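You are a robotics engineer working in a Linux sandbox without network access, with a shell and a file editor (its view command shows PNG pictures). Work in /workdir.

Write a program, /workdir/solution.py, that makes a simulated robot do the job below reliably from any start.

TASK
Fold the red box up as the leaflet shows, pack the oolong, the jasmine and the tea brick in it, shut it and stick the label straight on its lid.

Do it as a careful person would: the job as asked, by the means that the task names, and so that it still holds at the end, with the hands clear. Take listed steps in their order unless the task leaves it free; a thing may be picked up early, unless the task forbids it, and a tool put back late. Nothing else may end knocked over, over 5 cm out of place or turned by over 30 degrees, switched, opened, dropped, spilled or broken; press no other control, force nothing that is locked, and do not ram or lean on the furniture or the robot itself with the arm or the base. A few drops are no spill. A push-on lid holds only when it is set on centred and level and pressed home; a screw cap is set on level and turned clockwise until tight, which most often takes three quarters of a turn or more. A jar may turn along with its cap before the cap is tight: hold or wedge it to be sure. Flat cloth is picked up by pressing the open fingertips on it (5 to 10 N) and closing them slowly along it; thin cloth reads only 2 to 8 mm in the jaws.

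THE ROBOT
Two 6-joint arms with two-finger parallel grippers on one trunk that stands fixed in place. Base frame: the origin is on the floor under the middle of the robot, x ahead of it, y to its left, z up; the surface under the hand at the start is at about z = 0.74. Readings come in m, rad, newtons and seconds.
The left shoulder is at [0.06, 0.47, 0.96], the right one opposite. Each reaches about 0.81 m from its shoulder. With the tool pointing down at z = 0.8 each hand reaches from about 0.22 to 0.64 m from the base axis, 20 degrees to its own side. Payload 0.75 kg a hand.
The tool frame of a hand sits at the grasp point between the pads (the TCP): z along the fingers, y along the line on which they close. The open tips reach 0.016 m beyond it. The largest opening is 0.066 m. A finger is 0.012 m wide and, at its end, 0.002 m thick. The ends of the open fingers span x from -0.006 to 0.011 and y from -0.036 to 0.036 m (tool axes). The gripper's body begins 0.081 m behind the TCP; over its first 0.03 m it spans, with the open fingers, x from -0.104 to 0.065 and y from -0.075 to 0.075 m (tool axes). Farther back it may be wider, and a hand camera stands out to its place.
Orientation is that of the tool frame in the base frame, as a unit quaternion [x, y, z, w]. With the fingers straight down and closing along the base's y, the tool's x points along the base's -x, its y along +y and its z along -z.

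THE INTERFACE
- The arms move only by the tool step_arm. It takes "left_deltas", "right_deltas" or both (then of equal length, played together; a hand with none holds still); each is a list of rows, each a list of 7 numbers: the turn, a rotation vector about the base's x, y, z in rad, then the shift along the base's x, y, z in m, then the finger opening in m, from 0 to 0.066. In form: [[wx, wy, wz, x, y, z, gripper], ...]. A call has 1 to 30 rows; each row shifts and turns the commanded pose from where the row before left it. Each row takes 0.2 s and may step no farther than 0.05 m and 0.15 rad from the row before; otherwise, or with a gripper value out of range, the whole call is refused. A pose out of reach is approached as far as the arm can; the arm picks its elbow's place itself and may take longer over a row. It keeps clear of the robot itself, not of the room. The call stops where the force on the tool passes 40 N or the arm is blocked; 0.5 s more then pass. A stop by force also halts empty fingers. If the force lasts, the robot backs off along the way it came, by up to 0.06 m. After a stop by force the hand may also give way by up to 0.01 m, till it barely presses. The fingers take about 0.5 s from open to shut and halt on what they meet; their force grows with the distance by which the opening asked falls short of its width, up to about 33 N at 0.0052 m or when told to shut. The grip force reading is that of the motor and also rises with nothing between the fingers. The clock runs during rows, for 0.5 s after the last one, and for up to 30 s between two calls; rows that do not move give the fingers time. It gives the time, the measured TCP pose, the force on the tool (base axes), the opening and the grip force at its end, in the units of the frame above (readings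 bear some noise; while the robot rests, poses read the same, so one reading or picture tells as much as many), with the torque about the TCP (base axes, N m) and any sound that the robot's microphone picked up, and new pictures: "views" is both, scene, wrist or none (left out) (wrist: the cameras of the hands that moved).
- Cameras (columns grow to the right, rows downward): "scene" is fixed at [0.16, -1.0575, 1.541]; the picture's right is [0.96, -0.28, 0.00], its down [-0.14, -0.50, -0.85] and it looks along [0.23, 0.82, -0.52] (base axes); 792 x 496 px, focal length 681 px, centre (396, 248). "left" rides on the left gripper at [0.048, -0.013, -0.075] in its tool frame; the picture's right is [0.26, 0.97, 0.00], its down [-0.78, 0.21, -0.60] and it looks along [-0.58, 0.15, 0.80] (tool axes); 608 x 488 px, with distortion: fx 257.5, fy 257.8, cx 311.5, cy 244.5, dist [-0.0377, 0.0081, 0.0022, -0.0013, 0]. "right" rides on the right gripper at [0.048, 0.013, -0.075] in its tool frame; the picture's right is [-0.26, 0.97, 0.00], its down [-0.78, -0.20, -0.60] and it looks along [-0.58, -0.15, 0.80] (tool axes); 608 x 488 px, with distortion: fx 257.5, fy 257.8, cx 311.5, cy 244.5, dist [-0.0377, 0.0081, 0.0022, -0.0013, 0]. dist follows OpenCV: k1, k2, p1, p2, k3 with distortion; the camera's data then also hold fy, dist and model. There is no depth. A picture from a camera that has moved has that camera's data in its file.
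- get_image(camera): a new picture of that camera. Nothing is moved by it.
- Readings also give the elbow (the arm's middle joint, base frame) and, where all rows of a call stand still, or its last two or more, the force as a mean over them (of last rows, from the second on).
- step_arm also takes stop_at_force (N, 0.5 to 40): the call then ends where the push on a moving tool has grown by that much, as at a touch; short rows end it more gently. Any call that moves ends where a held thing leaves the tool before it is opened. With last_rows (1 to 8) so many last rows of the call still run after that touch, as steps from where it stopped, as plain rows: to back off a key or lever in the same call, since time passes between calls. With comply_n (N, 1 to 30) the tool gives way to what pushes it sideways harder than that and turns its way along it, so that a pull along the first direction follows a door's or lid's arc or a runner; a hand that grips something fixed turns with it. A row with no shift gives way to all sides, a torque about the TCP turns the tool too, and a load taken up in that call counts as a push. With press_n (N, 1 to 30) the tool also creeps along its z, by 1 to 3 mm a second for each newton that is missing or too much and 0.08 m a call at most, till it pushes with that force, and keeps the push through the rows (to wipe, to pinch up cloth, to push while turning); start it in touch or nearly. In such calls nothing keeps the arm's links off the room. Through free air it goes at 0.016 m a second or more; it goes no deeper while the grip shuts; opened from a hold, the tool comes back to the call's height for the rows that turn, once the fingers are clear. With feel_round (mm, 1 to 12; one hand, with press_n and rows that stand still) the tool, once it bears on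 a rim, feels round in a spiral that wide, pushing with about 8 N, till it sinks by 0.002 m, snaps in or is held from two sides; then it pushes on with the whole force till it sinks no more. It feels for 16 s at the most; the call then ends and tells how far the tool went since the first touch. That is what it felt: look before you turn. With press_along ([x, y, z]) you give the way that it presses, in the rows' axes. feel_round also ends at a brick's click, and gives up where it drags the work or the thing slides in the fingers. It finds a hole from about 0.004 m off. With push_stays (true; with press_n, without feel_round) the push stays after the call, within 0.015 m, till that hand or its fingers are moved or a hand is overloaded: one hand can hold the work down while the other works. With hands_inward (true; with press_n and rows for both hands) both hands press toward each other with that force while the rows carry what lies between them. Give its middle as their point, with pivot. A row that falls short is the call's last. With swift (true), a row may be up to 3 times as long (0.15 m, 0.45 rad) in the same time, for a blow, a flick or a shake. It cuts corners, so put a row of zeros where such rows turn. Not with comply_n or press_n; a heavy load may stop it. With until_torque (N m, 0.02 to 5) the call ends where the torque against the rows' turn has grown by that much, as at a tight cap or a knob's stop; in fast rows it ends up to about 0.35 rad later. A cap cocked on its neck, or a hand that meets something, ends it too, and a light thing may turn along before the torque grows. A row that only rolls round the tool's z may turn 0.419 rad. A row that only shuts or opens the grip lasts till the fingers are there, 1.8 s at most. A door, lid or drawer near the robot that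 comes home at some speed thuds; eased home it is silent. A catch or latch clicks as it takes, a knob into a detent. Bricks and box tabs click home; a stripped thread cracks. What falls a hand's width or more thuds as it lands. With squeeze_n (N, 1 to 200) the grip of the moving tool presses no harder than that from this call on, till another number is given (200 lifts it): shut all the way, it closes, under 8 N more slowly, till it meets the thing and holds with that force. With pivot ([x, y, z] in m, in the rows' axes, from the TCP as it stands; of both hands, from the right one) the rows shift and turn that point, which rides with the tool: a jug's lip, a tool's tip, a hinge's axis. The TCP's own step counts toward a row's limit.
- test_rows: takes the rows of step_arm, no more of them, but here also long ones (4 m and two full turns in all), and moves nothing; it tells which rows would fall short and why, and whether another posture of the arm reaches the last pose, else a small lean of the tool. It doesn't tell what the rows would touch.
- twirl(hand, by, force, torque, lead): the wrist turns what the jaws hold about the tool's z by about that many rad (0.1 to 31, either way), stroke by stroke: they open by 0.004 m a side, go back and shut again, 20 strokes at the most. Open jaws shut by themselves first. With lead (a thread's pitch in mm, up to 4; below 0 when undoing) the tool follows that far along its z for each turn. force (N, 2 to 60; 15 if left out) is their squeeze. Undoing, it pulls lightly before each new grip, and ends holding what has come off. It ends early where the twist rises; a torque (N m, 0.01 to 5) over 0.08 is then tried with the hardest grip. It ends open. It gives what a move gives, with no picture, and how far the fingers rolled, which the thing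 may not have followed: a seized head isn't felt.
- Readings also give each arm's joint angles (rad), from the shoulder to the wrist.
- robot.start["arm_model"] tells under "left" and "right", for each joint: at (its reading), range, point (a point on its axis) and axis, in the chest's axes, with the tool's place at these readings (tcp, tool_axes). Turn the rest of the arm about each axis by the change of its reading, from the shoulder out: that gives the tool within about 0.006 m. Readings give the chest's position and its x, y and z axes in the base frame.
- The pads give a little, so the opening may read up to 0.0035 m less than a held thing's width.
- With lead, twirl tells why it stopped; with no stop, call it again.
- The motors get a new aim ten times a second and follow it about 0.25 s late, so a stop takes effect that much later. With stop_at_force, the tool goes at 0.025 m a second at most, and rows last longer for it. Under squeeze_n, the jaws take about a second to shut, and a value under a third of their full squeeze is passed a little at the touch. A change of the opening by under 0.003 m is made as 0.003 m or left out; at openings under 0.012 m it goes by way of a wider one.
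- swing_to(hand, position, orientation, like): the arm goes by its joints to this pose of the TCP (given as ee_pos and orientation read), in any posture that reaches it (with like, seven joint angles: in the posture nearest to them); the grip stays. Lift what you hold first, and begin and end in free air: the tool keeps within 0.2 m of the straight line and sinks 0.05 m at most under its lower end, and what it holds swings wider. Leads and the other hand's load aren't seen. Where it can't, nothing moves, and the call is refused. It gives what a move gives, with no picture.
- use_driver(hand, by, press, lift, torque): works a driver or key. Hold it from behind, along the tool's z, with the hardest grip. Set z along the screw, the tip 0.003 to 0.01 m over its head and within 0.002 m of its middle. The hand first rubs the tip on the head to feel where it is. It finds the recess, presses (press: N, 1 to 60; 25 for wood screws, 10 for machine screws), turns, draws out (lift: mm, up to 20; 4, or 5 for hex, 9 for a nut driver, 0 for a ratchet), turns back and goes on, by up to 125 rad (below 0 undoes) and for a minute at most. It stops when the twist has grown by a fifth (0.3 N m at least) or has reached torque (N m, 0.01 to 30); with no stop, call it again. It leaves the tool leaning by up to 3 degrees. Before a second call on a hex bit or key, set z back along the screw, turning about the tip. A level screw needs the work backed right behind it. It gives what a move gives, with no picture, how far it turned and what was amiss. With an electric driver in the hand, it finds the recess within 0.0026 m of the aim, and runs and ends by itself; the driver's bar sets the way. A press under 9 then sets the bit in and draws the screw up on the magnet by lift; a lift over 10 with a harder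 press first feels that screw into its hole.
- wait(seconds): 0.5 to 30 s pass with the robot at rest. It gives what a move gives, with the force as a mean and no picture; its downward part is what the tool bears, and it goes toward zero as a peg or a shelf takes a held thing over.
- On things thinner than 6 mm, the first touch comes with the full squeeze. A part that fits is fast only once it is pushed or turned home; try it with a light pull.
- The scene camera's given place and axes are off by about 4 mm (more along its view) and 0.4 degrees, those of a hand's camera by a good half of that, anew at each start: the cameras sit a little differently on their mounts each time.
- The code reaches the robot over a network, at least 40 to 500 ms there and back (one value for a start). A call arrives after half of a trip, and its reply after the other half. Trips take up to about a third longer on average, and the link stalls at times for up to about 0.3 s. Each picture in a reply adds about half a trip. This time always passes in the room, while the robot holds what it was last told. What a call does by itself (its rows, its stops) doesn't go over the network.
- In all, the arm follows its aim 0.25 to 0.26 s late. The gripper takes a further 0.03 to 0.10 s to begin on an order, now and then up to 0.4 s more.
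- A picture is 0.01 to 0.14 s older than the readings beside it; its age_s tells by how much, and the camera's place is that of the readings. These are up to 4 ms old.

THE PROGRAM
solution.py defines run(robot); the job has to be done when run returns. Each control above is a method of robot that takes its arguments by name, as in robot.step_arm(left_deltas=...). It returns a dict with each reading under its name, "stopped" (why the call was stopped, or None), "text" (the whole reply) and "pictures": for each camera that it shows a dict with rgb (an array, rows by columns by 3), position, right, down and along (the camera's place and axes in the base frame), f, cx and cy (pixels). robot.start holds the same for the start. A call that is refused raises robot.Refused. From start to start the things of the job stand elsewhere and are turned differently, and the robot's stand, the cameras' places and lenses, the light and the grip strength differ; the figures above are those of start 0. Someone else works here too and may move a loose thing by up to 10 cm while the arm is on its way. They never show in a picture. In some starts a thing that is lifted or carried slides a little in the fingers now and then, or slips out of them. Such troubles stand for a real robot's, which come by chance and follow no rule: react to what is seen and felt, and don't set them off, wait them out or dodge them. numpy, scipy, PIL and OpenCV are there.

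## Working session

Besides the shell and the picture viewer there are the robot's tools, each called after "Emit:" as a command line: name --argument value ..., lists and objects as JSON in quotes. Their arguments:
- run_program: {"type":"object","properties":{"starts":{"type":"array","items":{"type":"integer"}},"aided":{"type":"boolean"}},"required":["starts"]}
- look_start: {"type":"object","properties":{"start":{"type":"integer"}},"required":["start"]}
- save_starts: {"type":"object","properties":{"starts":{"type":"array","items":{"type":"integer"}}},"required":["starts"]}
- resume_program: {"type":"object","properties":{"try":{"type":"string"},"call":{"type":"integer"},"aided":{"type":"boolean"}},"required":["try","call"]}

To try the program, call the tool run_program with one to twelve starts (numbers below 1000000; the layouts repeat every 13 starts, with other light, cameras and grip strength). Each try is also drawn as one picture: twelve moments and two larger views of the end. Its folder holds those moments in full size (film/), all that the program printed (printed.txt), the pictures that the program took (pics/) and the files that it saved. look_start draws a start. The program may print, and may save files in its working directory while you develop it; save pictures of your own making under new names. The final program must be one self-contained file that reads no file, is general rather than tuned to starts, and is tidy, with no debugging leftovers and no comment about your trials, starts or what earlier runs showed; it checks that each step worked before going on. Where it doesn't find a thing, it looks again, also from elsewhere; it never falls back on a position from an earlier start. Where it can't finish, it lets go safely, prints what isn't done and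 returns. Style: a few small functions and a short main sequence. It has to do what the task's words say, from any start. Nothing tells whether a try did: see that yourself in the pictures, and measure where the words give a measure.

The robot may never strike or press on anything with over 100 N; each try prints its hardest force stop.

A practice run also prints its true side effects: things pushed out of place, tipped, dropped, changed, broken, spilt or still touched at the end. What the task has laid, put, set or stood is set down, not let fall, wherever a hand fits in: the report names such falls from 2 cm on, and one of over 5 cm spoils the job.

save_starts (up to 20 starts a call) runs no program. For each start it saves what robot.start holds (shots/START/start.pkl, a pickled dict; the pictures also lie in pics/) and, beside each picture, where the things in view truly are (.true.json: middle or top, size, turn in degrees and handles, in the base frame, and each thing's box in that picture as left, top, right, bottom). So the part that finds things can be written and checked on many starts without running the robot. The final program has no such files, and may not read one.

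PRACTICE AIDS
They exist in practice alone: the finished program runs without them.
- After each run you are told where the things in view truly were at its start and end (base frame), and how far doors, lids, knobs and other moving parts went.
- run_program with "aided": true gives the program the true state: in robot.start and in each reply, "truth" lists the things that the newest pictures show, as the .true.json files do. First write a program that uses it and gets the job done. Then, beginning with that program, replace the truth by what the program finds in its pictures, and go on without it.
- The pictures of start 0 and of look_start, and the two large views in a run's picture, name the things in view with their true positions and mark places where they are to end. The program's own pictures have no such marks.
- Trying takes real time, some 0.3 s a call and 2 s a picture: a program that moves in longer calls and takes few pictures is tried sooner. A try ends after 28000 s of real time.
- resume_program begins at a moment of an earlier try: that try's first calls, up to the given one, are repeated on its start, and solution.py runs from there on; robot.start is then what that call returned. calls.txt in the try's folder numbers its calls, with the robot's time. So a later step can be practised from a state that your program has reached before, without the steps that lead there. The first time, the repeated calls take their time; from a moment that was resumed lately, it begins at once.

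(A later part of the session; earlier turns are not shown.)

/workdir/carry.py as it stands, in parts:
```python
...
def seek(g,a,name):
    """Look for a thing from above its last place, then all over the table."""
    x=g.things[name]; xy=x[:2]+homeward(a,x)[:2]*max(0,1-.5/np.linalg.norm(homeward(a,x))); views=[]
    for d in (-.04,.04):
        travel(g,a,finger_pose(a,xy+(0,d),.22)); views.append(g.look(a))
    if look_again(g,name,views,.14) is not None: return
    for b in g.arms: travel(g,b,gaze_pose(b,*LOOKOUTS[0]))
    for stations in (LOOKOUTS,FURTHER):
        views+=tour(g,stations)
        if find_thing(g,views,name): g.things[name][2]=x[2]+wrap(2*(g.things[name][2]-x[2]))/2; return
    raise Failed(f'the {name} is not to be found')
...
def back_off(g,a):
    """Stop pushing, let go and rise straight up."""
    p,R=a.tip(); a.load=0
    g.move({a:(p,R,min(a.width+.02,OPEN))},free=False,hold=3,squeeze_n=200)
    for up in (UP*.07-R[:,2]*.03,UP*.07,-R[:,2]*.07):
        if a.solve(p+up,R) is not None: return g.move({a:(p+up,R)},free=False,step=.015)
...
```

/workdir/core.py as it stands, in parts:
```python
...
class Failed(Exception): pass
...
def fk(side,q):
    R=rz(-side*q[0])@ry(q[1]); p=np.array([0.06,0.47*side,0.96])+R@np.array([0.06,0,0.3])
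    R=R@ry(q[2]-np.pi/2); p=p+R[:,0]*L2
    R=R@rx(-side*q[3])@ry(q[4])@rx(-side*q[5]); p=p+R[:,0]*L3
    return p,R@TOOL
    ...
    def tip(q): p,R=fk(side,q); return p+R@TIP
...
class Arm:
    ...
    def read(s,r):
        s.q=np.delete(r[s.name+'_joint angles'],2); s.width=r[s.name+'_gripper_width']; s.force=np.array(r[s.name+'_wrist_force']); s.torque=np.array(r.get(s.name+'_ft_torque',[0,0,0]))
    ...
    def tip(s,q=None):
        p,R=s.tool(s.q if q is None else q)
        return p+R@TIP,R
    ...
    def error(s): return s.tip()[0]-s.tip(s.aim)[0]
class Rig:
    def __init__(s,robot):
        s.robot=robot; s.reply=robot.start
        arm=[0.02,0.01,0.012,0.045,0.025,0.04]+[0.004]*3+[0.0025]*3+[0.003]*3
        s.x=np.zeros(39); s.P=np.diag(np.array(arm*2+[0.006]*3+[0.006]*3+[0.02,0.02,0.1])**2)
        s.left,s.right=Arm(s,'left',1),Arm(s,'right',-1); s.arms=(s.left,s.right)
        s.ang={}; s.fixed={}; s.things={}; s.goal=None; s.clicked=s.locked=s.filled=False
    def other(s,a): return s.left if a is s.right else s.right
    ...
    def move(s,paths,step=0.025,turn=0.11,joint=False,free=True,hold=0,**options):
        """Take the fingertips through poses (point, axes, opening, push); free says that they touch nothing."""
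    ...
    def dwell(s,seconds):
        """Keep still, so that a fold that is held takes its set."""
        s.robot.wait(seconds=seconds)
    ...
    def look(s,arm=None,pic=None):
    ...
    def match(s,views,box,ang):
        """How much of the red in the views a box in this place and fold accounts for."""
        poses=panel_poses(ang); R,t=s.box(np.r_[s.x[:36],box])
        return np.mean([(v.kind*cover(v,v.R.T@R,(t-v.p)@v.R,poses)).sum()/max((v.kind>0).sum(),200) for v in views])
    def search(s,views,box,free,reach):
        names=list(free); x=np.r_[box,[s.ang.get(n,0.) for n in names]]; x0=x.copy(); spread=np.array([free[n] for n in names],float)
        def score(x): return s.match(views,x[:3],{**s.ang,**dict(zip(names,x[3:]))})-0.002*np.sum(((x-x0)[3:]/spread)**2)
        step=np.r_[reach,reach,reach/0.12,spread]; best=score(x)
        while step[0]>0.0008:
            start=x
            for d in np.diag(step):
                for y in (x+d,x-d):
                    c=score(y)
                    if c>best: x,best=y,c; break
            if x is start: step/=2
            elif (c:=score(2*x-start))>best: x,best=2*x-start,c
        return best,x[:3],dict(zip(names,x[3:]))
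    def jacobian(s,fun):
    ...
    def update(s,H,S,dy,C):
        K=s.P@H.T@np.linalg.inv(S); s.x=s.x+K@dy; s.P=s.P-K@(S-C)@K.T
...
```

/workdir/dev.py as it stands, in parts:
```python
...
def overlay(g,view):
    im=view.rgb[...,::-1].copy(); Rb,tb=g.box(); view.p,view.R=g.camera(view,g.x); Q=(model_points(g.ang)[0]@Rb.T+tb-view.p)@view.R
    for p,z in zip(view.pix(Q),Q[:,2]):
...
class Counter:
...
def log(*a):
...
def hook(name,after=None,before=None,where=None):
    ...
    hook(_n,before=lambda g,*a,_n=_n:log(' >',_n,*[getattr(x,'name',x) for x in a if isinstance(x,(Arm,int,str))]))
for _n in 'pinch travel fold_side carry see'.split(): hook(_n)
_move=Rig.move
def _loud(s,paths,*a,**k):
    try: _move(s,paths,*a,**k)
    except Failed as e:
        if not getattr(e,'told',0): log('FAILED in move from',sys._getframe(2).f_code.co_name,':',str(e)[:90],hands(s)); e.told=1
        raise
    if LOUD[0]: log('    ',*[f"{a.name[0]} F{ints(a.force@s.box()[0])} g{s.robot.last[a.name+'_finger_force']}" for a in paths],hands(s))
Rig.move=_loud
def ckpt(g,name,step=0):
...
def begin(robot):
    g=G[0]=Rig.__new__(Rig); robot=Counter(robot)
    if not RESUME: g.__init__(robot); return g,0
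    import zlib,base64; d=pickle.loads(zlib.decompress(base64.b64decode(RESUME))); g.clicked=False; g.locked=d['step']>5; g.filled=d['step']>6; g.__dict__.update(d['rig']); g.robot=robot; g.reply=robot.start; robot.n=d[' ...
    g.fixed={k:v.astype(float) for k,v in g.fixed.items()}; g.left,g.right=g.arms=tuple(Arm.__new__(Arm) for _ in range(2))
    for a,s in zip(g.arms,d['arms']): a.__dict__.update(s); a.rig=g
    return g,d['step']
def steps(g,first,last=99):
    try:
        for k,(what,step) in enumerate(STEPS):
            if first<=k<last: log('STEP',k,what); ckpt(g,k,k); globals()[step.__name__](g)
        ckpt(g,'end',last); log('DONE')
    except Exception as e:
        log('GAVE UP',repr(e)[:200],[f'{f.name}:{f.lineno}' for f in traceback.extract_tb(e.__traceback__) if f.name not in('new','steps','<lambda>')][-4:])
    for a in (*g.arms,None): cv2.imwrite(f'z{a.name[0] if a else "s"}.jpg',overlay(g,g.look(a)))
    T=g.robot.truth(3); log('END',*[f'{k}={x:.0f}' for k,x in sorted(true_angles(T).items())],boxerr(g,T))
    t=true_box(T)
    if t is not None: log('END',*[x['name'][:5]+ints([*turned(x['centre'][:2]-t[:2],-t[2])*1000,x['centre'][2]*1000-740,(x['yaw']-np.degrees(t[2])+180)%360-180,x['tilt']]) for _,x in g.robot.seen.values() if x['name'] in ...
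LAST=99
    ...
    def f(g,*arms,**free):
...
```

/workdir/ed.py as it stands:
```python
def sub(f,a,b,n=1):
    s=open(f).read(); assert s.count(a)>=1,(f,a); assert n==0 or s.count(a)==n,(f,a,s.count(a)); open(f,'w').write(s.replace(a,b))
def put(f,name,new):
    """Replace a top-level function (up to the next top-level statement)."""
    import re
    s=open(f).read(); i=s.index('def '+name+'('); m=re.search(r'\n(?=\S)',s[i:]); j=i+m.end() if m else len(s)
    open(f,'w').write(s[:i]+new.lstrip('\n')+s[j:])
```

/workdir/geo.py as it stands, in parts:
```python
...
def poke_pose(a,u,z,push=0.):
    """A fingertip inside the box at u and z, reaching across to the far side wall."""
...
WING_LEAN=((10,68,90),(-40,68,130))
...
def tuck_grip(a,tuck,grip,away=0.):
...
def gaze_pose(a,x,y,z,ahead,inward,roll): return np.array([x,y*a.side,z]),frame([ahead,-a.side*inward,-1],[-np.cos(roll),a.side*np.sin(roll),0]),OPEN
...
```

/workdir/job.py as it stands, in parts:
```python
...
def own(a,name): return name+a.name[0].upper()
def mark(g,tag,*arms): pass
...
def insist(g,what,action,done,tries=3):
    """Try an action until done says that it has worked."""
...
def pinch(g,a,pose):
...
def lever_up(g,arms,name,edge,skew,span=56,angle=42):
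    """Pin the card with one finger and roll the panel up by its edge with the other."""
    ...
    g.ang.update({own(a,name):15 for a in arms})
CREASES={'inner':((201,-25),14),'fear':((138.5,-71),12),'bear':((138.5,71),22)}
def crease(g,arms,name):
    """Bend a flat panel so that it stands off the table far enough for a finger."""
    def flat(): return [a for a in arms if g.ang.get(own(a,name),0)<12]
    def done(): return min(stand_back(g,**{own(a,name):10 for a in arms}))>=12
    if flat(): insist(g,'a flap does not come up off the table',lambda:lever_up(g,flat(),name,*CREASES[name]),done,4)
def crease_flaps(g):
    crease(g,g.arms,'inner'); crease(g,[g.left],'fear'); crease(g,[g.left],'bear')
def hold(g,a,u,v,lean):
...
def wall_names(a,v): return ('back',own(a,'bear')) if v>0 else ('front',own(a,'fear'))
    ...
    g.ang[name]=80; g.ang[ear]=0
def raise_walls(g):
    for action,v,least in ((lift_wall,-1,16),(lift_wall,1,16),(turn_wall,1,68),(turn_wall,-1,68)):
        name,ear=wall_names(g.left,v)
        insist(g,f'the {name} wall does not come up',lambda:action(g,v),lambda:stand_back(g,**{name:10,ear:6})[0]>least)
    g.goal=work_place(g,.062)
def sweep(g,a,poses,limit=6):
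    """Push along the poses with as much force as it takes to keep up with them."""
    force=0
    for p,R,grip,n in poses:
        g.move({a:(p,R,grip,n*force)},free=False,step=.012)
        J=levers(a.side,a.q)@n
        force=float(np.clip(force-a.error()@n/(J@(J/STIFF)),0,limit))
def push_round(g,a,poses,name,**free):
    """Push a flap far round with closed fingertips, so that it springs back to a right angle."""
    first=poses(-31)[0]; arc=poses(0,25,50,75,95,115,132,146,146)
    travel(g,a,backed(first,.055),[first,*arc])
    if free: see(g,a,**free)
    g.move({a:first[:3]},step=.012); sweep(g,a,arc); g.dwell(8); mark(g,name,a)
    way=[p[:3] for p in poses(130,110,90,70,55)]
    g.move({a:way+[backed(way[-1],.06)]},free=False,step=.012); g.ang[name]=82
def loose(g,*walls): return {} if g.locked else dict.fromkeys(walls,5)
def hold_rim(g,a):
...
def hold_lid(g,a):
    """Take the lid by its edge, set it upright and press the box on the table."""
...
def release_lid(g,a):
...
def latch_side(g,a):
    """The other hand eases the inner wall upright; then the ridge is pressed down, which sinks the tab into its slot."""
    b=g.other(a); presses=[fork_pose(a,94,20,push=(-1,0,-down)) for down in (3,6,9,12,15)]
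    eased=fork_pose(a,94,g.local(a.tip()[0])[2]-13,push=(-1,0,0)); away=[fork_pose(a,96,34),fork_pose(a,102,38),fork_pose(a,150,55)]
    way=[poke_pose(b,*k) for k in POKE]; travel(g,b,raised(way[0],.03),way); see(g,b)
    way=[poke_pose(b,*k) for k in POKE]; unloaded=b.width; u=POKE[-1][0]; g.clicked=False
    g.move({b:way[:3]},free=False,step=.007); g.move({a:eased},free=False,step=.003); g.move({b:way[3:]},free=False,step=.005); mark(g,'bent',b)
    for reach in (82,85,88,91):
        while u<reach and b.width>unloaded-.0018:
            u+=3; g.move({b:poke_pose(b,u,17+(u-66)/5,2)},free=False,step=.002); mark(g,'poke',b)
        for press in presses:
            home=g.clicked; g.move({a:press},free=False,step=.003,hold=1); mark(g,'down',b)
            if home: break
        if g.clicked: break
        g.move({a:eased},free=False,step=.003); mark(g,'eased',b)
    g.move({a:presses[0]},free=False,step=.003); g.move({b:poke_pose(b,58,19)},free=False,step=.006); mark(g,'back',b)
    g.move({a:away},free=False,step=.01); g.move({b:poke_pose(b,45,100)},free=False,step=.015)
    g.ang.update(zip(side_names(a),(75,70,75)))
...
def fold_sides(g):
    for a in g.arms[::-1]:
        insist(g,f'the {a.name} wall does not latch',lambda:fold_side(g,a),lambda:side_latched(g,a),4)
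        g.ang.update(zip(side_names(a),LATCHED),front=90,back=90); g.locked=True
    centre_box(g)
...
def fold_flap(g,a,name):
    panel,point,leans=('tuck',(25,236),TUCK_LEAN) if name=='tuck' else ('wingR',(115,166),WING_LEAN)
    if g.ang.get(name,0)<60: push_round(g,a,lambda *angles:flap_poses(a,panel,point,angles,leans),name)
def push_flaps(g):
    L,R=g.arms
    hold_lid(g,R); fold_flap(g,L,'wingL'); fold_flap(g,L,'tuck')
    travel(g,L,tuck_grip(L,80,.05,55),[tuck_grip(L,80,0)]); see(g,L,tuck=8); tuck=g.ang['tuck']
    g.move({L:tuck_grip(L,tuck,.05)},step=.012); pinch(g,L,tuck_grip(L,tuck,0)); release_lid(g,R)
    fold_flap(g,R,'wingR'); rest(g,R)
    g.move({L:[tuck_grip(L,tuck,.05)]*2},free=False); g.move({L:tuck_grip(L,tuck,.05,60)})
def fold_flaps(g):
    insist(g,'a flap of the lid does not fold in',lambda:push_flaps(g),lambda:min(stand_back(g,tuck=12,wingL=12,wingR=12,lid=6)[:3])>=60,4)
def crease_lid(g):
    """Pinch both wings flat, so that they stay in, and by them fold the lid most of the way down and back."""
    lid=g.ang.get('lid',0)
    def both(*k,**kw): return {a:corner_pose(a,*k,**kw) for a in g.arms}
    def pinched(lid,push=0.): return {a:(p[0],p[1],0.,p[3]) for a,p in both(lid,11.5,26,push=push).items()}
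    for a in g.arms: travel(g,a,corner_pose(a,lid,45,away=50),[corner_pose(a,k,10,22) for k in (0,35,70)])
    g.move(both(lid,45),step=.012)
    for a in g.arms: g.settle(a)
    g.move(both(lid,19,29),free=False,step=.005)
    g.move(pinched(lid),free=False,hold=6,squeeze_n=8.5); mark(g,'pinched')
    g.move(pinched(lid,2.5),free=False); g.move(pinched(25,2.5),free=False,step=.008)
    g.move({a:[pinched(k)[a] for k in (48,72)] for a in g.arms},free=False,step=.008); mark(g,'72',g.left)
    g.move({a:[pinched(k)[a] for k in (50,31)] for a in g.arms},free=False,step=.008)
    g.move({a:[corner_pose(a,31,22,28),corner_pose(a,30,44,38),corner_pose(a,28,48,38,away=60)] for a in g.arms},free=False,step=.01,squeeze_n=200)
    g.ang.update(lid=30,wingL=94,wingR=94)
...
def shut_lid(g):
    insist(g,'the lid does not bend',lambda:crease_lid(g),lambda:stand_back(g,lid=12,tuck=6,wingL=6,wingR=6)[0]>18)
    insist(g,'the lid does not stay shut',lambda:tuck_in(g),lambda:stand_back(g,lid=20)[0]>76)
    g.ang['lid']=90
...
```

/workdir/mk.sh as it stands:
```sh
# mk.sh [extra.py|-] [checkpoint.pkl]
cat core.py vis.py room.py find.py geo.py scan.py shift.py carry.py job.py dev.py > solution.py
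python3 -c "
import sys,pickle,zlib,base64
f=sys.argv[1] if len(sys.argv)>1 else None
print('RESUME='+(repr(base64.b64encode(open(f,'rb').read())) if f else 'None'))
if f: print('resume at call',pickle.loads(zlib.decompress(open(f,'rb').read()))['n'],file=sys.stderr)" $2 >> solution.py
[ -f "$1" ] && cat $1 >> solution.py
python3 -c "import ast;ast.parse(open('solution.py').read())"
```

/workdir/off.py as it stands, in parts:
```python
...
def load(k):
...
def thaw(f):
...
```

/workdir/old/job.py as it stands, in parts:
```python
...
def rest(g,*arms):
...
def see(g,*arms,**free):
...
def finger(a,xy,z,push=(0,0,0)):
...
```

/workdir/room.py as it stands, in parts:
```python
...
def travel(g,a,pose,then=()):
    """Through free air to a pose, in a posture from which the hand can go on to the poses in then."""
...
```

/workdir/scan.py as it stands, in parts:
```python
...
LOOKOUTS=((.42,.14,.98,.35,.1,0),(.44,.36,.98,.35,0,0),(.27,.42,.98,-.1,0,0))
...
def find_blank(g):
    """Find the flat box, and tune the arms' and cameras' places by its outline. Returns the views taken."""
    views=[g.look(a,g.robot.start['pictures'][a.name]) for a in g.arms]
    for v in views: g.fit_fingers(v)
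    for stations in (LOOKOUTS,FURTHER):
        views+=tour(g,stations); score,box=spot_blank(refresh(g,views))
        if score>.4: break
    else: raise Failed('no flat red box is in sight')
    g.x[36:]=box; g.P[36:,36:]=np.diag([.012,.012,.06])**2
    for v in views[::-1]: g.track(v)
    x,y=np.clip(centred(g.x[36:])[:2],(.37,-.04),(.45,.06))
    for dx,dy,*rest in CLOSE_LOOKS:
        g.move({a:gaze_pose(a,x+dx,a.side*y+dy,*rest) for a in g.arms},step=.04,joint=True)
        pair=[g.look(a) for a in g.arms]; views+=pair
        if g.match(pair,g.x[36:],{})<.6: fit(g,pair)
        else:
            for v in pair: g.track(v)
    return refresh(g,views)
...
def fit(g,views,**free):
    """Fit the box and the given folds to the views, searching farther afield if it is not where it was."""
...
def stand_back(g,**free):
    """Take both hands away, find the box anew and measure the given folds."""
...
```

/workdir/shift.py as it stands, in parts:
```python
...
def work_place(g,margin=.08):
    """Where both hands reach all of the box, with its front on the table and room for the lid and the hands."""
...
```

```bash
cd /workdir; for d in runs/085* runs/089* runs/091*; do grep -h -A3 '> lever_up fear' $d/log.txt | grep 'levered\|see' | sed 's/inner[LR]=[0-9]* //g' | cut -c1-150 | sed "s|^|${d#runs/} |"; done; for d in runs/091*; do grep -h -A3 '> lever_up bear' $d/log.txt | grep 'levered\|see' | sed 's/inner[LR]=[0-9]* //g' | cut -c1-150; done; sed -n '178,194p' runs/091_start36/calls.txt | tr '\n' ';'
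```

```text
085_start26 139  * levered fearL=44 box(367 37 -96) err(3 0 0) l(-106 -74 19)e(-3 -3 -2)w47.5
085_start27 108  * levered fearL=47 box(367 63 -95) err(3 -0 -1) l(-99 -74 21)e(3 -3 -0)w51.0
085_start29 122  * levered fearL=45 box(360 27 -94) err(2 -1 -1) l(-102 -76 19)e(0 -5 -2)w49.3
085_start30 105  * levered fearL=45 box(366 26 -94) err(3 6 -0) l(-103 -74 20)e(-0 -3 -2)w49.0
085_start31 188  * levered fearL=46 box(369 22 -93) err(-0 5 -0) l(-103 -73 22)e(-1 -2 1)w49.5
085_start32 160  * levered fearL=45 box(409 47 -93) err(-1 1 -0) l(-104 -76 20)e(-2 -5 -2)w48.3
091_start33 122  * levered fearL=45 box(370 37 -96) err(2 0 -1) l(-102 -74 19)e(1 -3 -2)w49.7
091_start34 107  * levered fearL=17 box(369 55 -95) err(4 6 -1) l(-99 -80 17)e(4 -9 -4)w45.1
091_start35 106  * levered fearL=45 box(372 40 -96) err(-2 0 -1) l(-103 -74 20)e(-1 -3 -1)w49.3
091_start36 192  * levered fearL=13 box(368 16 -91) err(5 6 -1) l(-104 -76 18)e(-1 -5 -3)w45.4
091_start37 158  * levered fearL=43 box(366 34 -93) err(2 5 -2) l(-102 -73 20)e(-0 -2 -1)w48.0
091_start38 161  * levered fearL=47 box(365 33 -93) err(3 1 -1) l(-102 -74 21)e(0 -3 0)w50.4
143  * levered bearL=46 fearL=24 box(372 34 -96) err(3 -2 1) l(-104 65 19)e(-2 -6 -3)w51.1
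129  * levered bearL=44 fearL=17 box(371 54 -96) err(2 -2 -0) l(-104 65 19)e(-3 -6 -3)w49.6
129  * levered bearL=43 fearL=24 box(371 38 -98) err(-2 1 2) l(-104 67 20)e(-3 -4 -2)w49.6
211  * levered bearL=46 fearL=14 box(368 16 -92) err(4 1 0) l(-104 68 20)e(-2 -3 -1)w50.8
180  * levered bearL=45 fearL=23 box(366 32 -93) err(2 3 -1) l(-104 67 20)e(-2 -4 -1)w50.4
183  * levered bearL=46 fearL=25 box(367 31 -93) err(1 1 -0) l(-103 68 22)e(-1 -3 -0)w51.5
178 312.0 s get_image;179 315.8 s step_arm;180 316.1 s get_image;181 317.7 s step_arm;182 318.0 s get_image;183 319.8 s step_arm;184 320.8 s step_arm;185 321.8 s step_arm;186 322.8 s step_arm;187 324.4 s step_arm;188 325.4 s step_arm;189 328.0 s step_arm;190 332.3 s step_arm;191 339.1 s wait;192 339.4 s get_image;193 340.9 s step_arm;194 343.1 s step_arm;
```

```bash
cd /workdir; cat runs/091_start34/printed.txt | cut -c1-200; grep -c . runs/091_start34/calls.txt; grep -n 'STOPPED\|SOUND' runs/091_start34/log.txt | cut -c1-160; grep -n 'def carry(' -A22 runs/091_start34/solution.py | cut -c1-160 | sed -n 5,14p; ls runs/091_start34/pics | tail -12
```

```text
540 FAILED in travel : it found no way there; nothing moved 
540 GAVE UP Failed(Refused('it found no way there; nothing moved')) ['carry:902', 'seek:849', 'travel:476', 'swing:115']
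542
74:385 SOUND heard: click
99:473 SOUND heard: click
889-    poses=carry_poses(g,name,to,grasp[0]+(g.things[name][2]-turn)*(name=='tea brick'),*grasp[1:])
890-    try:
891-        g.move({a:poses[:2]},step=.012); g.settle(a)
892-        g.move({a:opened(poses[1],0)},free=False,hold=4,squeeze_n=25); a.load=.045
893-        for way,step in ((poses[2:3],.012),(poses[3:-1],.02),(poses[-1:],.01)):
894-            if not .017<a.width<.051: raise Failed(f'the {name} is not in the hand')
895-            g.move({a:way},free=False,step=step); g.things[name]=np.r_[a.tip()[0][:2],0]
896-    except Failed:
897-        back_off(g,a); seek(g,a,name)
898-        return False
574_left.json
574_left.png
576_left.json
576_left.png
589_left.json
589_left.png
593_left.json
593_left.png
594_right.json
594_right.png
595_scene.json
595_scene.png
```

```bash
cd /workdir; cat > e.py <<'E'
exec(open('ed.py').read())
# latch: poker leaves while the ridge is still pressed
sub('job.py',"""    g.move({a:presses[0]},free=False,step=.003); g.move({b:poke_pose(b,58,19)},free=False,step=.006); mark(g,'back',b)
    g.move({a:away},free=False,step=.01)""","""    g.move({b:poke_pose(b,58,21)},free=False,step=.006); mark(g,'back',b)
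    if g.clicked: g.move({a:presses[-1]},free=False,step=.003,hold=2); mark(g,'home',b)
    g.move({a:[presses[0],*away]},free=False,step=.01)""")
sub('job.py',"""        if g.clicked: break
        g.move({a:eased}""","""        if g.clicked or reach>90: break
        g.move({a:eased}""")
# ears
sub('job.py',"CREASES={'inner':((201,-25),14),'fear':((138.5,-71),12),'bear':((138.5,71),22)}","CREASES={'inner':((201,-25),14),'fear':((138.5,-68),12),'bear':((138.5,72),22)}")
put('job.py','crease','''
def crease(g,arms,name):
    """Bend a flat panel so that it stands off the table far enough for a finger."""
    def flat(): return [a for a in arms if g.ang.get(own(a,name),0)<(12 if name=='inner' else 16)]
    def done(): stand_back(g,**{own(a,name):10 for a in arms}); return not flat()
    if flat(): insist(g,'a flap does not come up off the table',lambda:lever_up(g,flat(),name,*CREASES[name]),done,4)
''')
put('job.py','raise_walls','''
def raise_walls(g):
    for action,v,least in ((lift_wall,-1,16),(lift_wall,1,16),(turn_wall,1,68),(turn_wall,-1,68)):
        name,ear=wall_names(g.left,v)
        def done():
            wall=stand_back(g,**{name:10,ear:6})[0]
            if wall<8: g.ang[ear]=min(g.ang[ear],15)
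            return wall>least
        if g.ang.get(name,0)<=least: insist(g,f'the {name} wall does not come up',lambda:action(g,v),done)
    g.goal=work_place(g,.062)
''')
# flaps
sub('job.py',"""g.dwell(8); mark(g,name,a)
""","""g.dwell(8); mark(g,name,a)
    g.ang[name]=82 if np.linalg.norm(a.error())<.022 else 45
""")
sub('job.py',"step=.012); g.ang[name]=82\n","step=.012)\n")
sub('job.py',"('wingR',(115,166),WING_LEAN)","('wingR',(117,166),WING_LEAN)")
put('job.py','push_flaps','''
def push_flaps(g):
    L,R=g.arms
    hold_lid(g,R); fold_flap(g,L,'wingL'); fold_flap(g,L,'tuck')
    if g.ang.get('wingR',0)>=60 or g.ang['tuck']<60: return release_lid(g,R)
    travel(g,L,tuck_grip(L,80,.05,55),[tuck_grip(L,80,0)]); see(g,L,tuck=8); tuck=g.ang['tuck']
    g.move({L:tuck_grip(L,tuck,.05)},step=.012); pinch(g,L,tuck_grip(L,tuck,0)); release_lid(g,R)
    fold_flap(g,R,'wingR'); rest(g,R)
    g.move({L:[tuck_grip(L,tuck,.05)]*2},free=False); g.move({L:tuck_grip(L,tuck,.05,60)})
def flaps_in(g): return min(g.ang.get(name,0) for name in ('tuck','wingL','wingR'))>=60
''')
put('job.py','fold_flaps','''
def fold_flaps(g):
    def done(): stand_back(g,tuck=12,wingL=12,wingR=12,lid=6); return flaps_in(g)
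    if not flaps_in(g): insist(g,'a flap of the lid does not fold in',lambda:push_flaps(g),done,4)
''')
sub('job.py',"""    lid=g.ang.get('lid',0)
    def both""","""    fold_flaps(g); lid=g.ang.get('lid',0)
    def both""")
sub('job.py',"""mark(g,'pinched')
""","""mark(g,'pinched')
    missed={own(a,'wing'):40 for a in g.arms if a.width<.003}; g.ang.update(missed)
    if missed: raise Failed('a wing is not between the fingers')
""")
sub('job.py',"lambda:stand_back(g,lid=20)[0]>76)","lambda:stand_back(g,lid=20)[0]>76,2)")
sub('job.py',"""        insist(g,f'the {a.name} wall does not latch',""","""        if a.name in g.locked: continue
        insist(g,f'the {a.name} wall does not latch',""")
sub('job.py',"g.locked=True","g.locked.append(a.name)")
sub('core.py',"s.clicked=s.locked=s.filled=False","s.locked=[]; s.clicked=s.filled=False")
sub('dev.py',"g.locked=d['step']>5;","g.locked=[];")
sub('dev.py',"g.fixed={k:v.astype(float)","g.locked=['left','right']*(d['step']>5); g.fixed={k:v.astype(float)")
# search: try far-off folds too
sub('core.py',"-0.002*np.sum(((x-x0)[3:]/spread)**2)","-0.002*np.minimum(((x-x0)[3:]/spread)**2,4).sum()")
sub('core.py',"""        return best,x[:3],dict(zip(names,x[3:]))""","""            if step[0]<reach/3 and far:
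                for d in far.pop():
                    if (c:=score(x+d))>best: x,best=x+d,c
        return best,x[:3],dict(zip(names,x[3:]))""")
sub('core.py',"best=score(x)\n","best=score(x)\n        far=[[k*d for d in np.diag(step)[3:] for k in (-4,-3,-2,2,3)]]\n")
# seek
sub('carry.py',"""views=[]
    for d in (-.04,.04):""","""views=[]
    b=g.other(a)
    if np.linalg.norm(b.tip()[0][:2]-xy)<.3: travel(g,b,gaze_pose(b,*LOOKOUTS[1]))
    for d in (-.04,.04):""")
sub('dev.py',"if LOUD[0]: log('    ',","if LOUD[0]>1: log(s.robot.last['text'][:400].replace('\\n','|'))\n    if LOUD[0]: log('    ',")
E
python3 e.py; grep -n 'def search' -A18 core.py
```

```text
207:    def search(s,views,box,free,reach):
208-        names=list(free); x=np.r_[box,[s.ang.get(n,0.) for n in names]]; x0=x.copy(); spread=np.array([free[n] for n in names],float)
209-        def score(x): return s.match(views,x[:3],{**s.ang,**dict(zip(names,x[3:]))})-0.002*np.minimum(((x-x0)[3:]/spread)**2,4).sum()
210-        step=np.r_[reach,reach,reach/0.12,spread]; best=score(x)
211-        far=[[k*d for d in np.diag(step)[3:] for k in (-4,-3,-2,2,3)]]
212-        while step[0]>0.0008:
213-            start=x
214-            for d in np.diag(step):
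215-                for y in (x+d,x-d):
216-                    c=score(y)
217-                    if c>best: x,best=y,c; break
218-            if x is start: step/=2
219-            elif (c:=score(2*x-start))>best: x,best=2*x-start,c
220-            if step[0]<reach/3 and far:
221-                for d in far.pop():
222-                    if (c:=score(x+d))>best: x,best=x+d,c
223-        return best,x[:3],dict(zip(names,x[3:]))
224-    def jacobian(s,fun):
225-        y=fun(s.x)
```

```bash
cd /workdir; cat off.py; ls runs/091_start38/pics | tail -32 | tr '\n' ' '; cat runs/091_start38/pics/$(ls runs/091_start38/pics | grep json | tail -5 | head -1) | cut -c1-600
```

```text
for _f in 'core vis room find geo scan shift carry job'.split(): exec(open(f'/workdir/{_f}.py').read())
_d=open('/workdir/dev.py').read(); exec(_d[:_d.index('class Counter')])
def ints(x): return '('+' '.join(f'{v:.0f}' for v in x)+')'
class Fake:
    start={s+k:v for s in('left','right') for k,v in(('_joint angles',[.9,.2,0,1.3,0,1.6,.9]),('_gripper_width',.066),('_wrist_force',[0,0,0]))}
def load(k):
    d=pickle.load(open(f'/workdir/sv/{k}.pkl','rb')); g=Rig(Fake); V=[]
    for v in d['views']:
        a={'left':g.left,'right':g.right}.get(v['name'])
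        if a: a.q,a.width=v['q'],v['width']
        V.append(g.look(a,v['pic']))
    return g,V,d['truth']
def ready(k):
    g,V,T=load(k); g.x,g.P=pickle.load(open(f'/workdir/sv/c{k}.pkl','rb')); refresh(g,V); return g,V,T
def topview(im): return np.ascontiguousarray(im[::-1,::-1])
def thaw(f):
    import zlib; d=pickle.loads(zlib.decompress(open(f,'rb').read())); g=Rig(Fake); g.__dict__.update(d['rig']); g.fixed={k:v.astype(float) for k,v in g.fixed.items()}
    for a,s in zip(g.arms,d['arms']): a.__dict__.update(s)
    return g
705_left.json 705_left.png 708_left.json 708_left.png 727_right.json 727_right.png 735_left.json 735_left.png 736_right.json 736_right.png 752_left.json 752_left.png 757_left.json 757_left.png 758_right.json 758_right.png 772_left.json 772_left.png 778_left.json 778_left.png 779_right.json 779_right.png 786_left.json 786_left.png 787_right.json 787_right.png 788_left.json 788_left.png 789_right.json 789_right.png 790_scene.json 790_scene.png {"position": [0.315, 0.2694, 1.0134], "right": [0.9004, 0.432, -0.0497], "down": [0.3627, -0.6828, 0.6343], "along": [0.2401, -0.5891, -0.7715], "f": 257.5, "cx": 311.5, "cy": 244.5, "fy": 257.8, "dist": [-0.0377, 0.0081, 0.0022, -0.0013, 0], "model": "radial", "age_s": 0.03}
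```

```bash
cd /workdir; cat > t2.py <<'E'
exec(open('off.py').read())
import json,glob,sys
from PIL import Image
def pic(f): d=json.load(open(f+'.json')); d['rgb']=np.array(Image.open(f+'.png').convert('RGB')); return d
def views_at(g,run):
    V=[]
    for a in g.arms:
        p,R=fk(a.side,a.q); want=p+R@[.048,-.013*a.side,-.075]
        fs=[f[:-5] for f in sorted(glob.glob(f'{run}/pics/*_{a.name}.json'))]
        d=[np.linalg.norm(np.array(json.load(open(f+'.json'))['position'])-want) for f in fs]
        yield a,[f for f,k in zip(fs,d) if k<min(d)+.0004],min(d)
for run in ('runs/091_start38','runs/091_start33','runs/091_start35'):
    g=thaw(run+'/ck_8.pkl'); V=[]
    for a,fs,d in views_at(g,run): V.append(g.look(a,pic(fs[-1]))); print(fs,round(d*1000,2))
    for w in (20,40,60,82,100): print(w,[round(g.match([v],g.x[36:],{**g.ang,'wingL':w}),3) for v in V],end='; ')
    g.ang.update(wingL=82,wingR=82,tuck=82); t=time.time(); s=fit(g,V,tuck=12,wingL=12,wingR=12,lid=6); print(s,{k:round(g.ang[k]) for k in ('tuck','wingL','wingR','lid')},time.time()-t)
    cv2.imwrite(f'v/{run[-2:]}.png',np.hstack([overlay(g,v) for v in V]))
E
python3 t2.py
```

```text
['runs/091_start38/pics/735_left'] 1.17
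['runs/091_start38/pics/736_right'] 2.44
20 [np.float64(0.694), np.float64(0.717)]; 40 [np.float64(0.757), np.float64(0.721)]; 60 [np.float64(0.761), np.float64(0.709)]; 82 [np.float64(0.761), np.float64(0.703)]; 100 [np.float64(0.761), np.float64(0.708)]; 0.733491996223281 {'tuck': 81, 'wingL': 127, 'wingR': 83, 'lid': 0} 0.2428271770477295
['runs/091_start33/pics/731_left'] 0.95
['runs/091_start33/pics/732_right'] 1.72
20 [np.float64(0.689), np.float64(0.751)]; 40 [np.float64(0.711), np.float64(0.767)]; 60 [np.float64(0.711), np.float64(0.764)]; 82 [np.float64(0.711), np.float64(0.759)]; 100 [np.float64(0.711), np.float64(0.762)]; 0.7487119924168297 {'tuck': 74, 'wingL': 77, 'wingR': 85, 'lid': 4} 0.3410913944244385
['runs/091_start35/pics/113_left', 'runs/091_start35/pics/722_left'] 1.02
['runs/091_start35/pics/680_right', 'runs/091_start35/pics/787_right', 'runs/091_start35/pics/789_right'] 2.35
20 [np.float64(0.213), np.float64(-0.025)]; 40 [np.float64(0.277), np.float64(-0.059)]; 60 [np.float64(0.277), np.float64(-0.079)]; 82 [np.float64(0.277), np.float64(-0.082)]; 100 [np.float64(0.277), np.float64(-0.067)]; 0.6775605175089727 {'tuck': 180, 'wingL': 179, 'wingR': 178, 'lid': 33} 0.31638264656066895
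```

View /workdir/v/38.png

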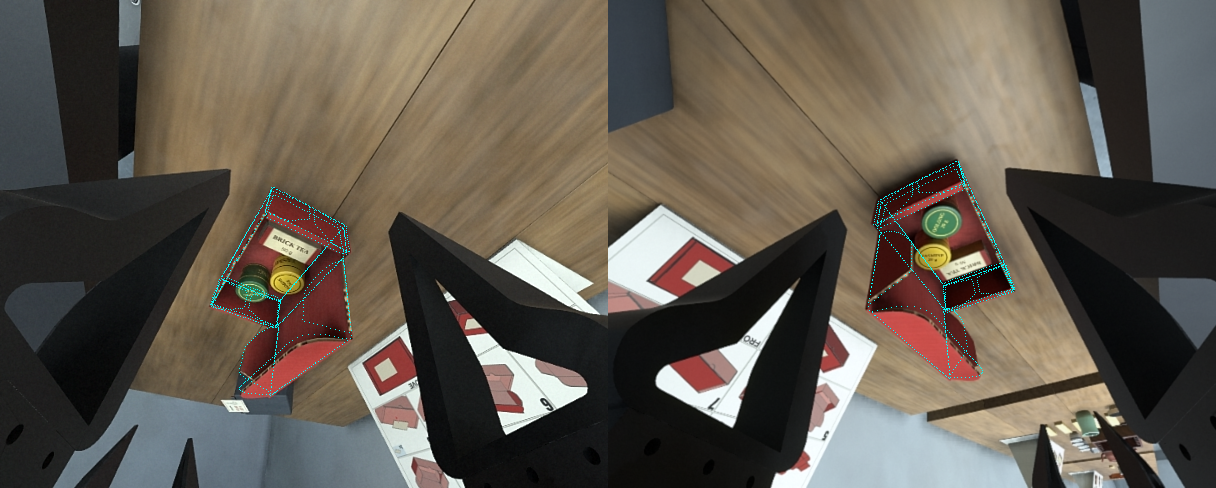

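```bash
cd /workdir; cat > e.py <<'E'
exec(open('ed.py').read())
sub('core.py',"-0.002*np.minimum(((x-x0)[3:]/spread)**2,4).sum()","-0.002*np.sum(((x-x0)[3:]/spread)**2)")
sub('core.py',"""            if step[0]<reach/3 and far:
                for d in far.pop():
                    if (c:=score(x+d))>best: x,best=x+d,c
""","")
sub('core.py',"        far=[[k*d for d in np.diag(step)[3:] for k in (-4,-3,-2,2,3)]]\n","")
sub('job.py',"stand_back(g,tuck=12,wingL=12,wingR=12,lid=6); return flaps_in(g)","stand_back(g,tuck=12,lid=6); return flaps_in(g)")
sub('job.py',"stand_back(g,lid=12,tuck=6,wingL=6,wingR=6)[0]>18","stand_back(g,lid=12,tuck=6)[0]>18")
# step-level retry in the dev loop, as in the final run()
sub('dev.py',"log('STEP',k,what); ckpt(g,k,k); globals()[step.__name__](g)","log('STEP',k,what); ckpt(g,k,k); persist(g,globals()[step.__name__])")
s=open('job.py').read()
s+='''
def persist(g,step):
    """Do a step; if it fails, let go, look at the box afresh and take it up once more."""
    try: step(g)
    except Failed:
        for a in g.arms: back_off(g,a)
        if g.goal is not None: stand_back(g)
        step(g)
'''
open('job.py','w').write(s.replace('\n\ndef persist','\ndef persist'))
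sub('scan.py',"views=[g.look(a,g.robot.start['pictures'][a.name]) for a in g.arms]","views=[g.look(a) for a in g.arms]")
sub('dev.py',"for _n in 'pinch travel fold_side carry see'.split(): hook(_n)","for _n in 'pinch travel fold_side carry see insist survey place_blank pack_tea stick_label crease_lid'.split(): hook(_n)")
E
python3 e.py; cat > t.py <<'E'
LOUD[0]=2; LAST=7
E
sh mk.sh t.py runs/091_start34/ck_6.pkl
```

```text
resume at call 505
```

Emit:
resume_program --try "runs/091_start34" --call 505 --aided true

```text
start 34: the program ran to its end; ended at 1057 s after 107 calls; force stops 0; side effects: none; picture: runs/095_start34/film.png
truly, at the start (base frame, m): red box middle [0.363, -0.003, 0.741], turned -110.0 degrees; oolong middle [0.508, 0.218, 0.758], turned 58.0 degrees; red box inside top [0.366, -0.004, 0.743], turned -110.0 degrees; jasmine middle [0.321, 0.251, 0.758], turned -99.0 degrees; tea brick middle [0.6, 0.332, 0.751], turned -95.0 degrees; label middle [0.375, -0.329, 0.815], turned -101.0 degrees; red box right front ear middle [0.253, -0.081, 0.741], turned to -0.0 degrees (shut 90.0, open 0.0); red box front wall middle [0.291, 0.024, 0.741], turned to 0.0 degrees (shut 90.0, open 0.0); red box right outer wall middle [0.321, -0.114, 0.741], turned to -0.0 degrees (shut 90.0, open 0.0); red box right wall top middle [0.311, -0.141, 0.741], turned to -0.0 degrees (shut 90.0, open 0.0); red box right inner wall middle [0.301, -0.167, 0.741], turned to 0.0 degrees (shut 90.0, open 0.0); red box right back ear middle [0.394, -0.134, 0.741], turned to 0.0 degrees (shut 90.0, open 0.0); red box back wall middle [0.435, -0.03, 0.741], turned to -0.0 degrees (shut 90.0, open 0.0); red box left front ear middle [0.331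, 0.129, 0.741], turned to -0.0 degrees (shut 90.0, open 0.0); red box left outer wall middle [0.404, 0.109, 0.741], turned to -0.0 degrees (shut 90.0, open 0.0); red box right lid wing middle [0.471, -0.15, 0.741], turned to 0.0 degrees (shut 90.0, open 0.0)
truly, at the end (base frame, m): red box middle [0.366, 0.066, 0.741], turned -97.0 degrees; oolong middle [0.339, 0.016, 0.761], turned -7.0 degrees; red box inside top [0.37, 0.066, 0.743], turned -97.0 degrees; jasmine middle [0.374, 0.047, 0.761], turned 151.0 degrees; tea brick middle [0.369, 0.107, 0.754], turned 174.0 degrees; label middle [0.375, -0.329, 0.815], turned -101.0 degrees; red box right lid wing middle [0.405, -0.039, 0.843], turned to -0.8 degrees (shut 90.0, open 0.0); red box left lid wing middle [0.428, 0.16, 0.843], turned to 0.1 degrees (shut 90.0, open 0.0); red box left wall top middle [0.377, 0.156, 0.792], turned to 92.8 degrees (shut 90.0, open 0.0); red box right wall top middle [0.356, -0.023, 0.792], turned to 92.1 degrees (shut 90.0, open 0.0); red box left front ear middle [0.348, 0.159, 0.766], turned to 89.4 degrees (shut 90.0, open 0.0); red box left outer wall middle [0.377, 0.159, 0.767], turned to 89.5 degrees (shut 90.0, open 0.0); red box right outer wall middle [0.356, -0.027, 0.767], turned to 89.4 degrees (shut 90.0, open 0.0); red box left inner wall middle [0.376, 0.152, 0.767], turned to 86.4 degrees (shut 90.0, open 0.0); red box right inner wall middle [0.356, -0.02, 0.768], turned to 87.1 degrees (shut 90.0, open 0.0); red box tuck flap middle [0.416, 0.06, 0.914], turned to -0.0 degrees (shut 90.0, open 0.0)
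truly, parts that move: red box right front ear turns from 90 (shut) to 0 (open) degrees: -0 at the start, -7.8 to 156.1 on the way, 89.4 at the end; red box front wall turns from 90 (shut) to 0 (open) degrees: 0 at the start, 0 to 142.9 on the way, 90.1 at the end; red box right outer wall turns from 90 (shut) to 0 (open) degrees: -0 at the start, -0.3 to 90.5 on the way, 89.4 at the end; red box right wall top turns from 90 (shut) to 0 (open) degrees: -0 at the start, -0.7 to 94.1 on the way, 92.1 at the end; red box right inner wall turns from 90 (shut) to 0 (open) degrees: 0 at the start, 0 to 137.9 on the way, 87.1 at the end; red box right back ear turns from 90 (shut) to 0 (open) degrees: 0 at the start, -1.2 to 151.5 on the way, 89.4 at the end; red box back wall turns from 90 (shut) to 0 (open) degrees: -0 at the start, -0 to 142.2 on the way, 90.3 at the end; red box left front ear turns from 90 (shut) to 0 (open) degrees: -0 at the start, -22.3 to 158.2 on the way, 89.4 at the end
609 DONE
```

```bash
cd /workdir; sed -n '/grasp jasmine/,$p' runs/095*/log.txt | cut -c1-130 | head -50
```

```text
525  grasp jasmine (385 54) 10 (260 -185 28)
526 t: 914.9|left_ee_pos: [0.319, 0.4661, 0.8304]|left_orientation: [0.748, 0.614, 0.205, -0.144]|left_wrist_force: [7.1, -3.0, -3
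526      l F(2 7 -3) g0.2 l(-419 -82 79)e(-0 -1 2)w66.0
527   look jasmine 1 (318 480 0) (2 0 758 -99 0)
528 t: 917.2|left_ee_pos: [0.3128, 0.465, 0.7711]|left_orientation: [0.75, 0.616, 0.194, -0.144]|left_wrist_force: [-0.7, 0.2, 4.1
528      l F(-0 -1 4) g0.1 l(-421 -87 20)e(-1 -5 -2)w66.0
532 t: 921.5|left_ee_pos: [0.3188, 0.462, 0.7712]|left_orientation: [0.754, 0.611, 0.197, -0.138]|left_wrist_force: [0.6, -2.0, 1.
532      l F(2 1 2) g25.0 l(-418 -80 21)e(1 2 -1)w44.4
533 t: 922.5|left_ee_pos: [0.319, 0.4631, 0.7871]|left_orientation: [0.752, 0.613, 0.198, -0.141]|left_wrist_force: [1.8, -1.0, -7
533      l F(1 2 -7) g24.8 l(-418 -81 36)e(1 1 -0)w44.4
534 t: 925.2|left_ee_pos: [0.3237, 0.295, 0.787]|left_orientation: [0.95, 0.194, 0.242, -0.038]|left_wrist_force: [-4.0, 4.3, 2.8]
534      l F(-4 -4 3) g25.1 l(-250 -49 36)e(-253 -71 -53)w44.4
535 t: 926.0|left_ee_pos: [0.3238, 0.2946, 0.787]|left_orientation: [0.95, 0.194, 0.242, -0.037]|left_wrist_force: [-3.0, 3.7, 4.0
535      l F(-3 -3 4) g25.3 l(-250 -49 36)e(-253 -71 12)w44.4
536 t: 927.3|left_ee_pos: [0.3241, 0.293, 0.7869]|left_orientation: [0.95, 0.194, 0.242, -0.033]|left_wrist_force: [-2.5, 3.2, 2.3
536      l F(-3 -3 2) g0.0 l(-248 -47 36)e(-251 -70 12)w52.4
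537 t: 928.7|left_ee_pos: [0.3266, 0.2916, 0.8566]|left_orientation: [0.949, 0.196, 0.244, -0.029]|left_wrist_force: [-0.4, 1.3, -
537      l F(-1 -1 -6) g0.1 l(-244 -49 104)e(-247 -71 20)w52.4
538 t: 929.6|left_ee_pos: [0.3223, 0.2898, 0.8685]|left_orientation: [0.949, 0.196, 0.244, -0.036]|left_wrist_force: [-0.2, 1.0, -
538      l F(-1 -0 -7) g0.1 l(-242 -53 116)e(-245 -76 17)w66.0
539   look jasmine None (385 54 -185) (50 -257 758 -154 0)
539  > seek left jasmine
540 t: 933.1|left_ee_pos: [0.3225, 0.2889, 0.8699]|left_orientation: [0.949, 0.196, 0.244, -0.035]|left_wrist_force: [0.7, 0.6, -5
540      r F(-4 11 2) g0.0 l(-240 -53 117)e(-243 -76 18)w66.0
541 t: 939.4|left_ee_pos: [0.3188, 0.2782, 0.9839]|left_orientation: [-0.222, 0.942, -0.242, 0.074]|left_wrist_force: [8.1, -3.2, 
541      l F(3 8 2) g0.1 
544 t: 943.9|left_ee_pos: [0.3673, 0.104, 0.9627]|left_orientation: [0.005, 0.994, -0.059, 0.087]|left_wrist_force: [7.3, -10.5, 0
544      l F(10 8 0) g0.2 
546   look jasmine None (385 54 -185) (50 -257 758 -154 0)
547 t: 946.1|left_ee_pos: [0.4223, 0.1268, 0.9948]|left_orientation: [-0.015, 0.98, -0.046, 0.194]|left_wrist_force: [0.3, -2.0, -
547      l F(2 0 -4) g0.0 
549 t: 950.4|left_ee_pos: [0.4214, 0.1345, 0.991]|left_orientation: [-0.008, 0.981, -0.038, 0.192]|left_wrist_force: [6.8, -8.6, 0
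549      r F(10 -8 -3) g0.1 
550 t: 951.3|left_ee_pos: [0.4213, 0.1347, 0.991]|left_orientation: [-0.008, 0.981, -0.038, 0.192]|left_wrist_force: [6.9, -7.8, 0
550      l F(7 8 0) g0.1 r F(9 -6 -4) g0.1 
553 t: 955.2|left_ee_pos: [0.4384, 0.3563, 0.9969]|left_orientation: [-0.005, 0.983, 0.012, 0.186]|left_wrist_force: [8.8, -4.3, 1
553      l F(4 9 1) g0.1 r F(-5 11 2) g0.1 
556 t: 958.0|left_ee_pos: [0.2702, 0.4254, 0.9919]|left_orientation: [-0.015, 0.998, 0.034, -0.043]|left_wrist_force: [7.0, -2.5, 
556      l F(2 7 1) g0.1 r F(-4 9 1) g0.1 
560 t: 963.7|left_ee_pos: [0.2682, 0.4256, 0.9914]|left_orientation: [-0.016, 0.998, 0.034, -0.046]|left_wrist_force: [5.8, -1.3, 
560      r F(9 -6 -1) g0.0 
562 t: 971.5|left_ee_pos: [0.3809, 0.0403, 0.8573]|left_orientation: [0.978, -0.044, 0.204, 0.017]|left_wrist_force: [-5.7, 9.6, 1
562      l F(-9 -6 1) g0.1 l(8 26 103)e(5 4 3)w66.0
563   fit 0.97 box(368 59 -95) err(-3 -1 0)
563  grasp jasmine (384 54) 11 (-120 -185 28)
564 t: 976.4|left_ee_pos: [0.3236, 0.323, 0.8264]|left_orientation: [0.842, 0.477, 0.228, -0.107]|left_wrist_force: [4.8, -6.4, -3
564      l F(6 5 -4) g0.0 l(-279 -61 74)e(-4 -5 -3)w66.0
565   look jasmine 25 (335 310 -180) (-0 -1 758 -154 0)
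566 t: 977.5|left_ee_pos: [0.3235, 0.3231, 0.8264]|left_orientation: [0.842, 0.478, 0.228, -0.107]|left_wrist_force: [3.6, -4.6, -
566      r F(11 -6 -4) g0.0 l(-279 -62 74)e(-4 -5 -3)w66.0
```

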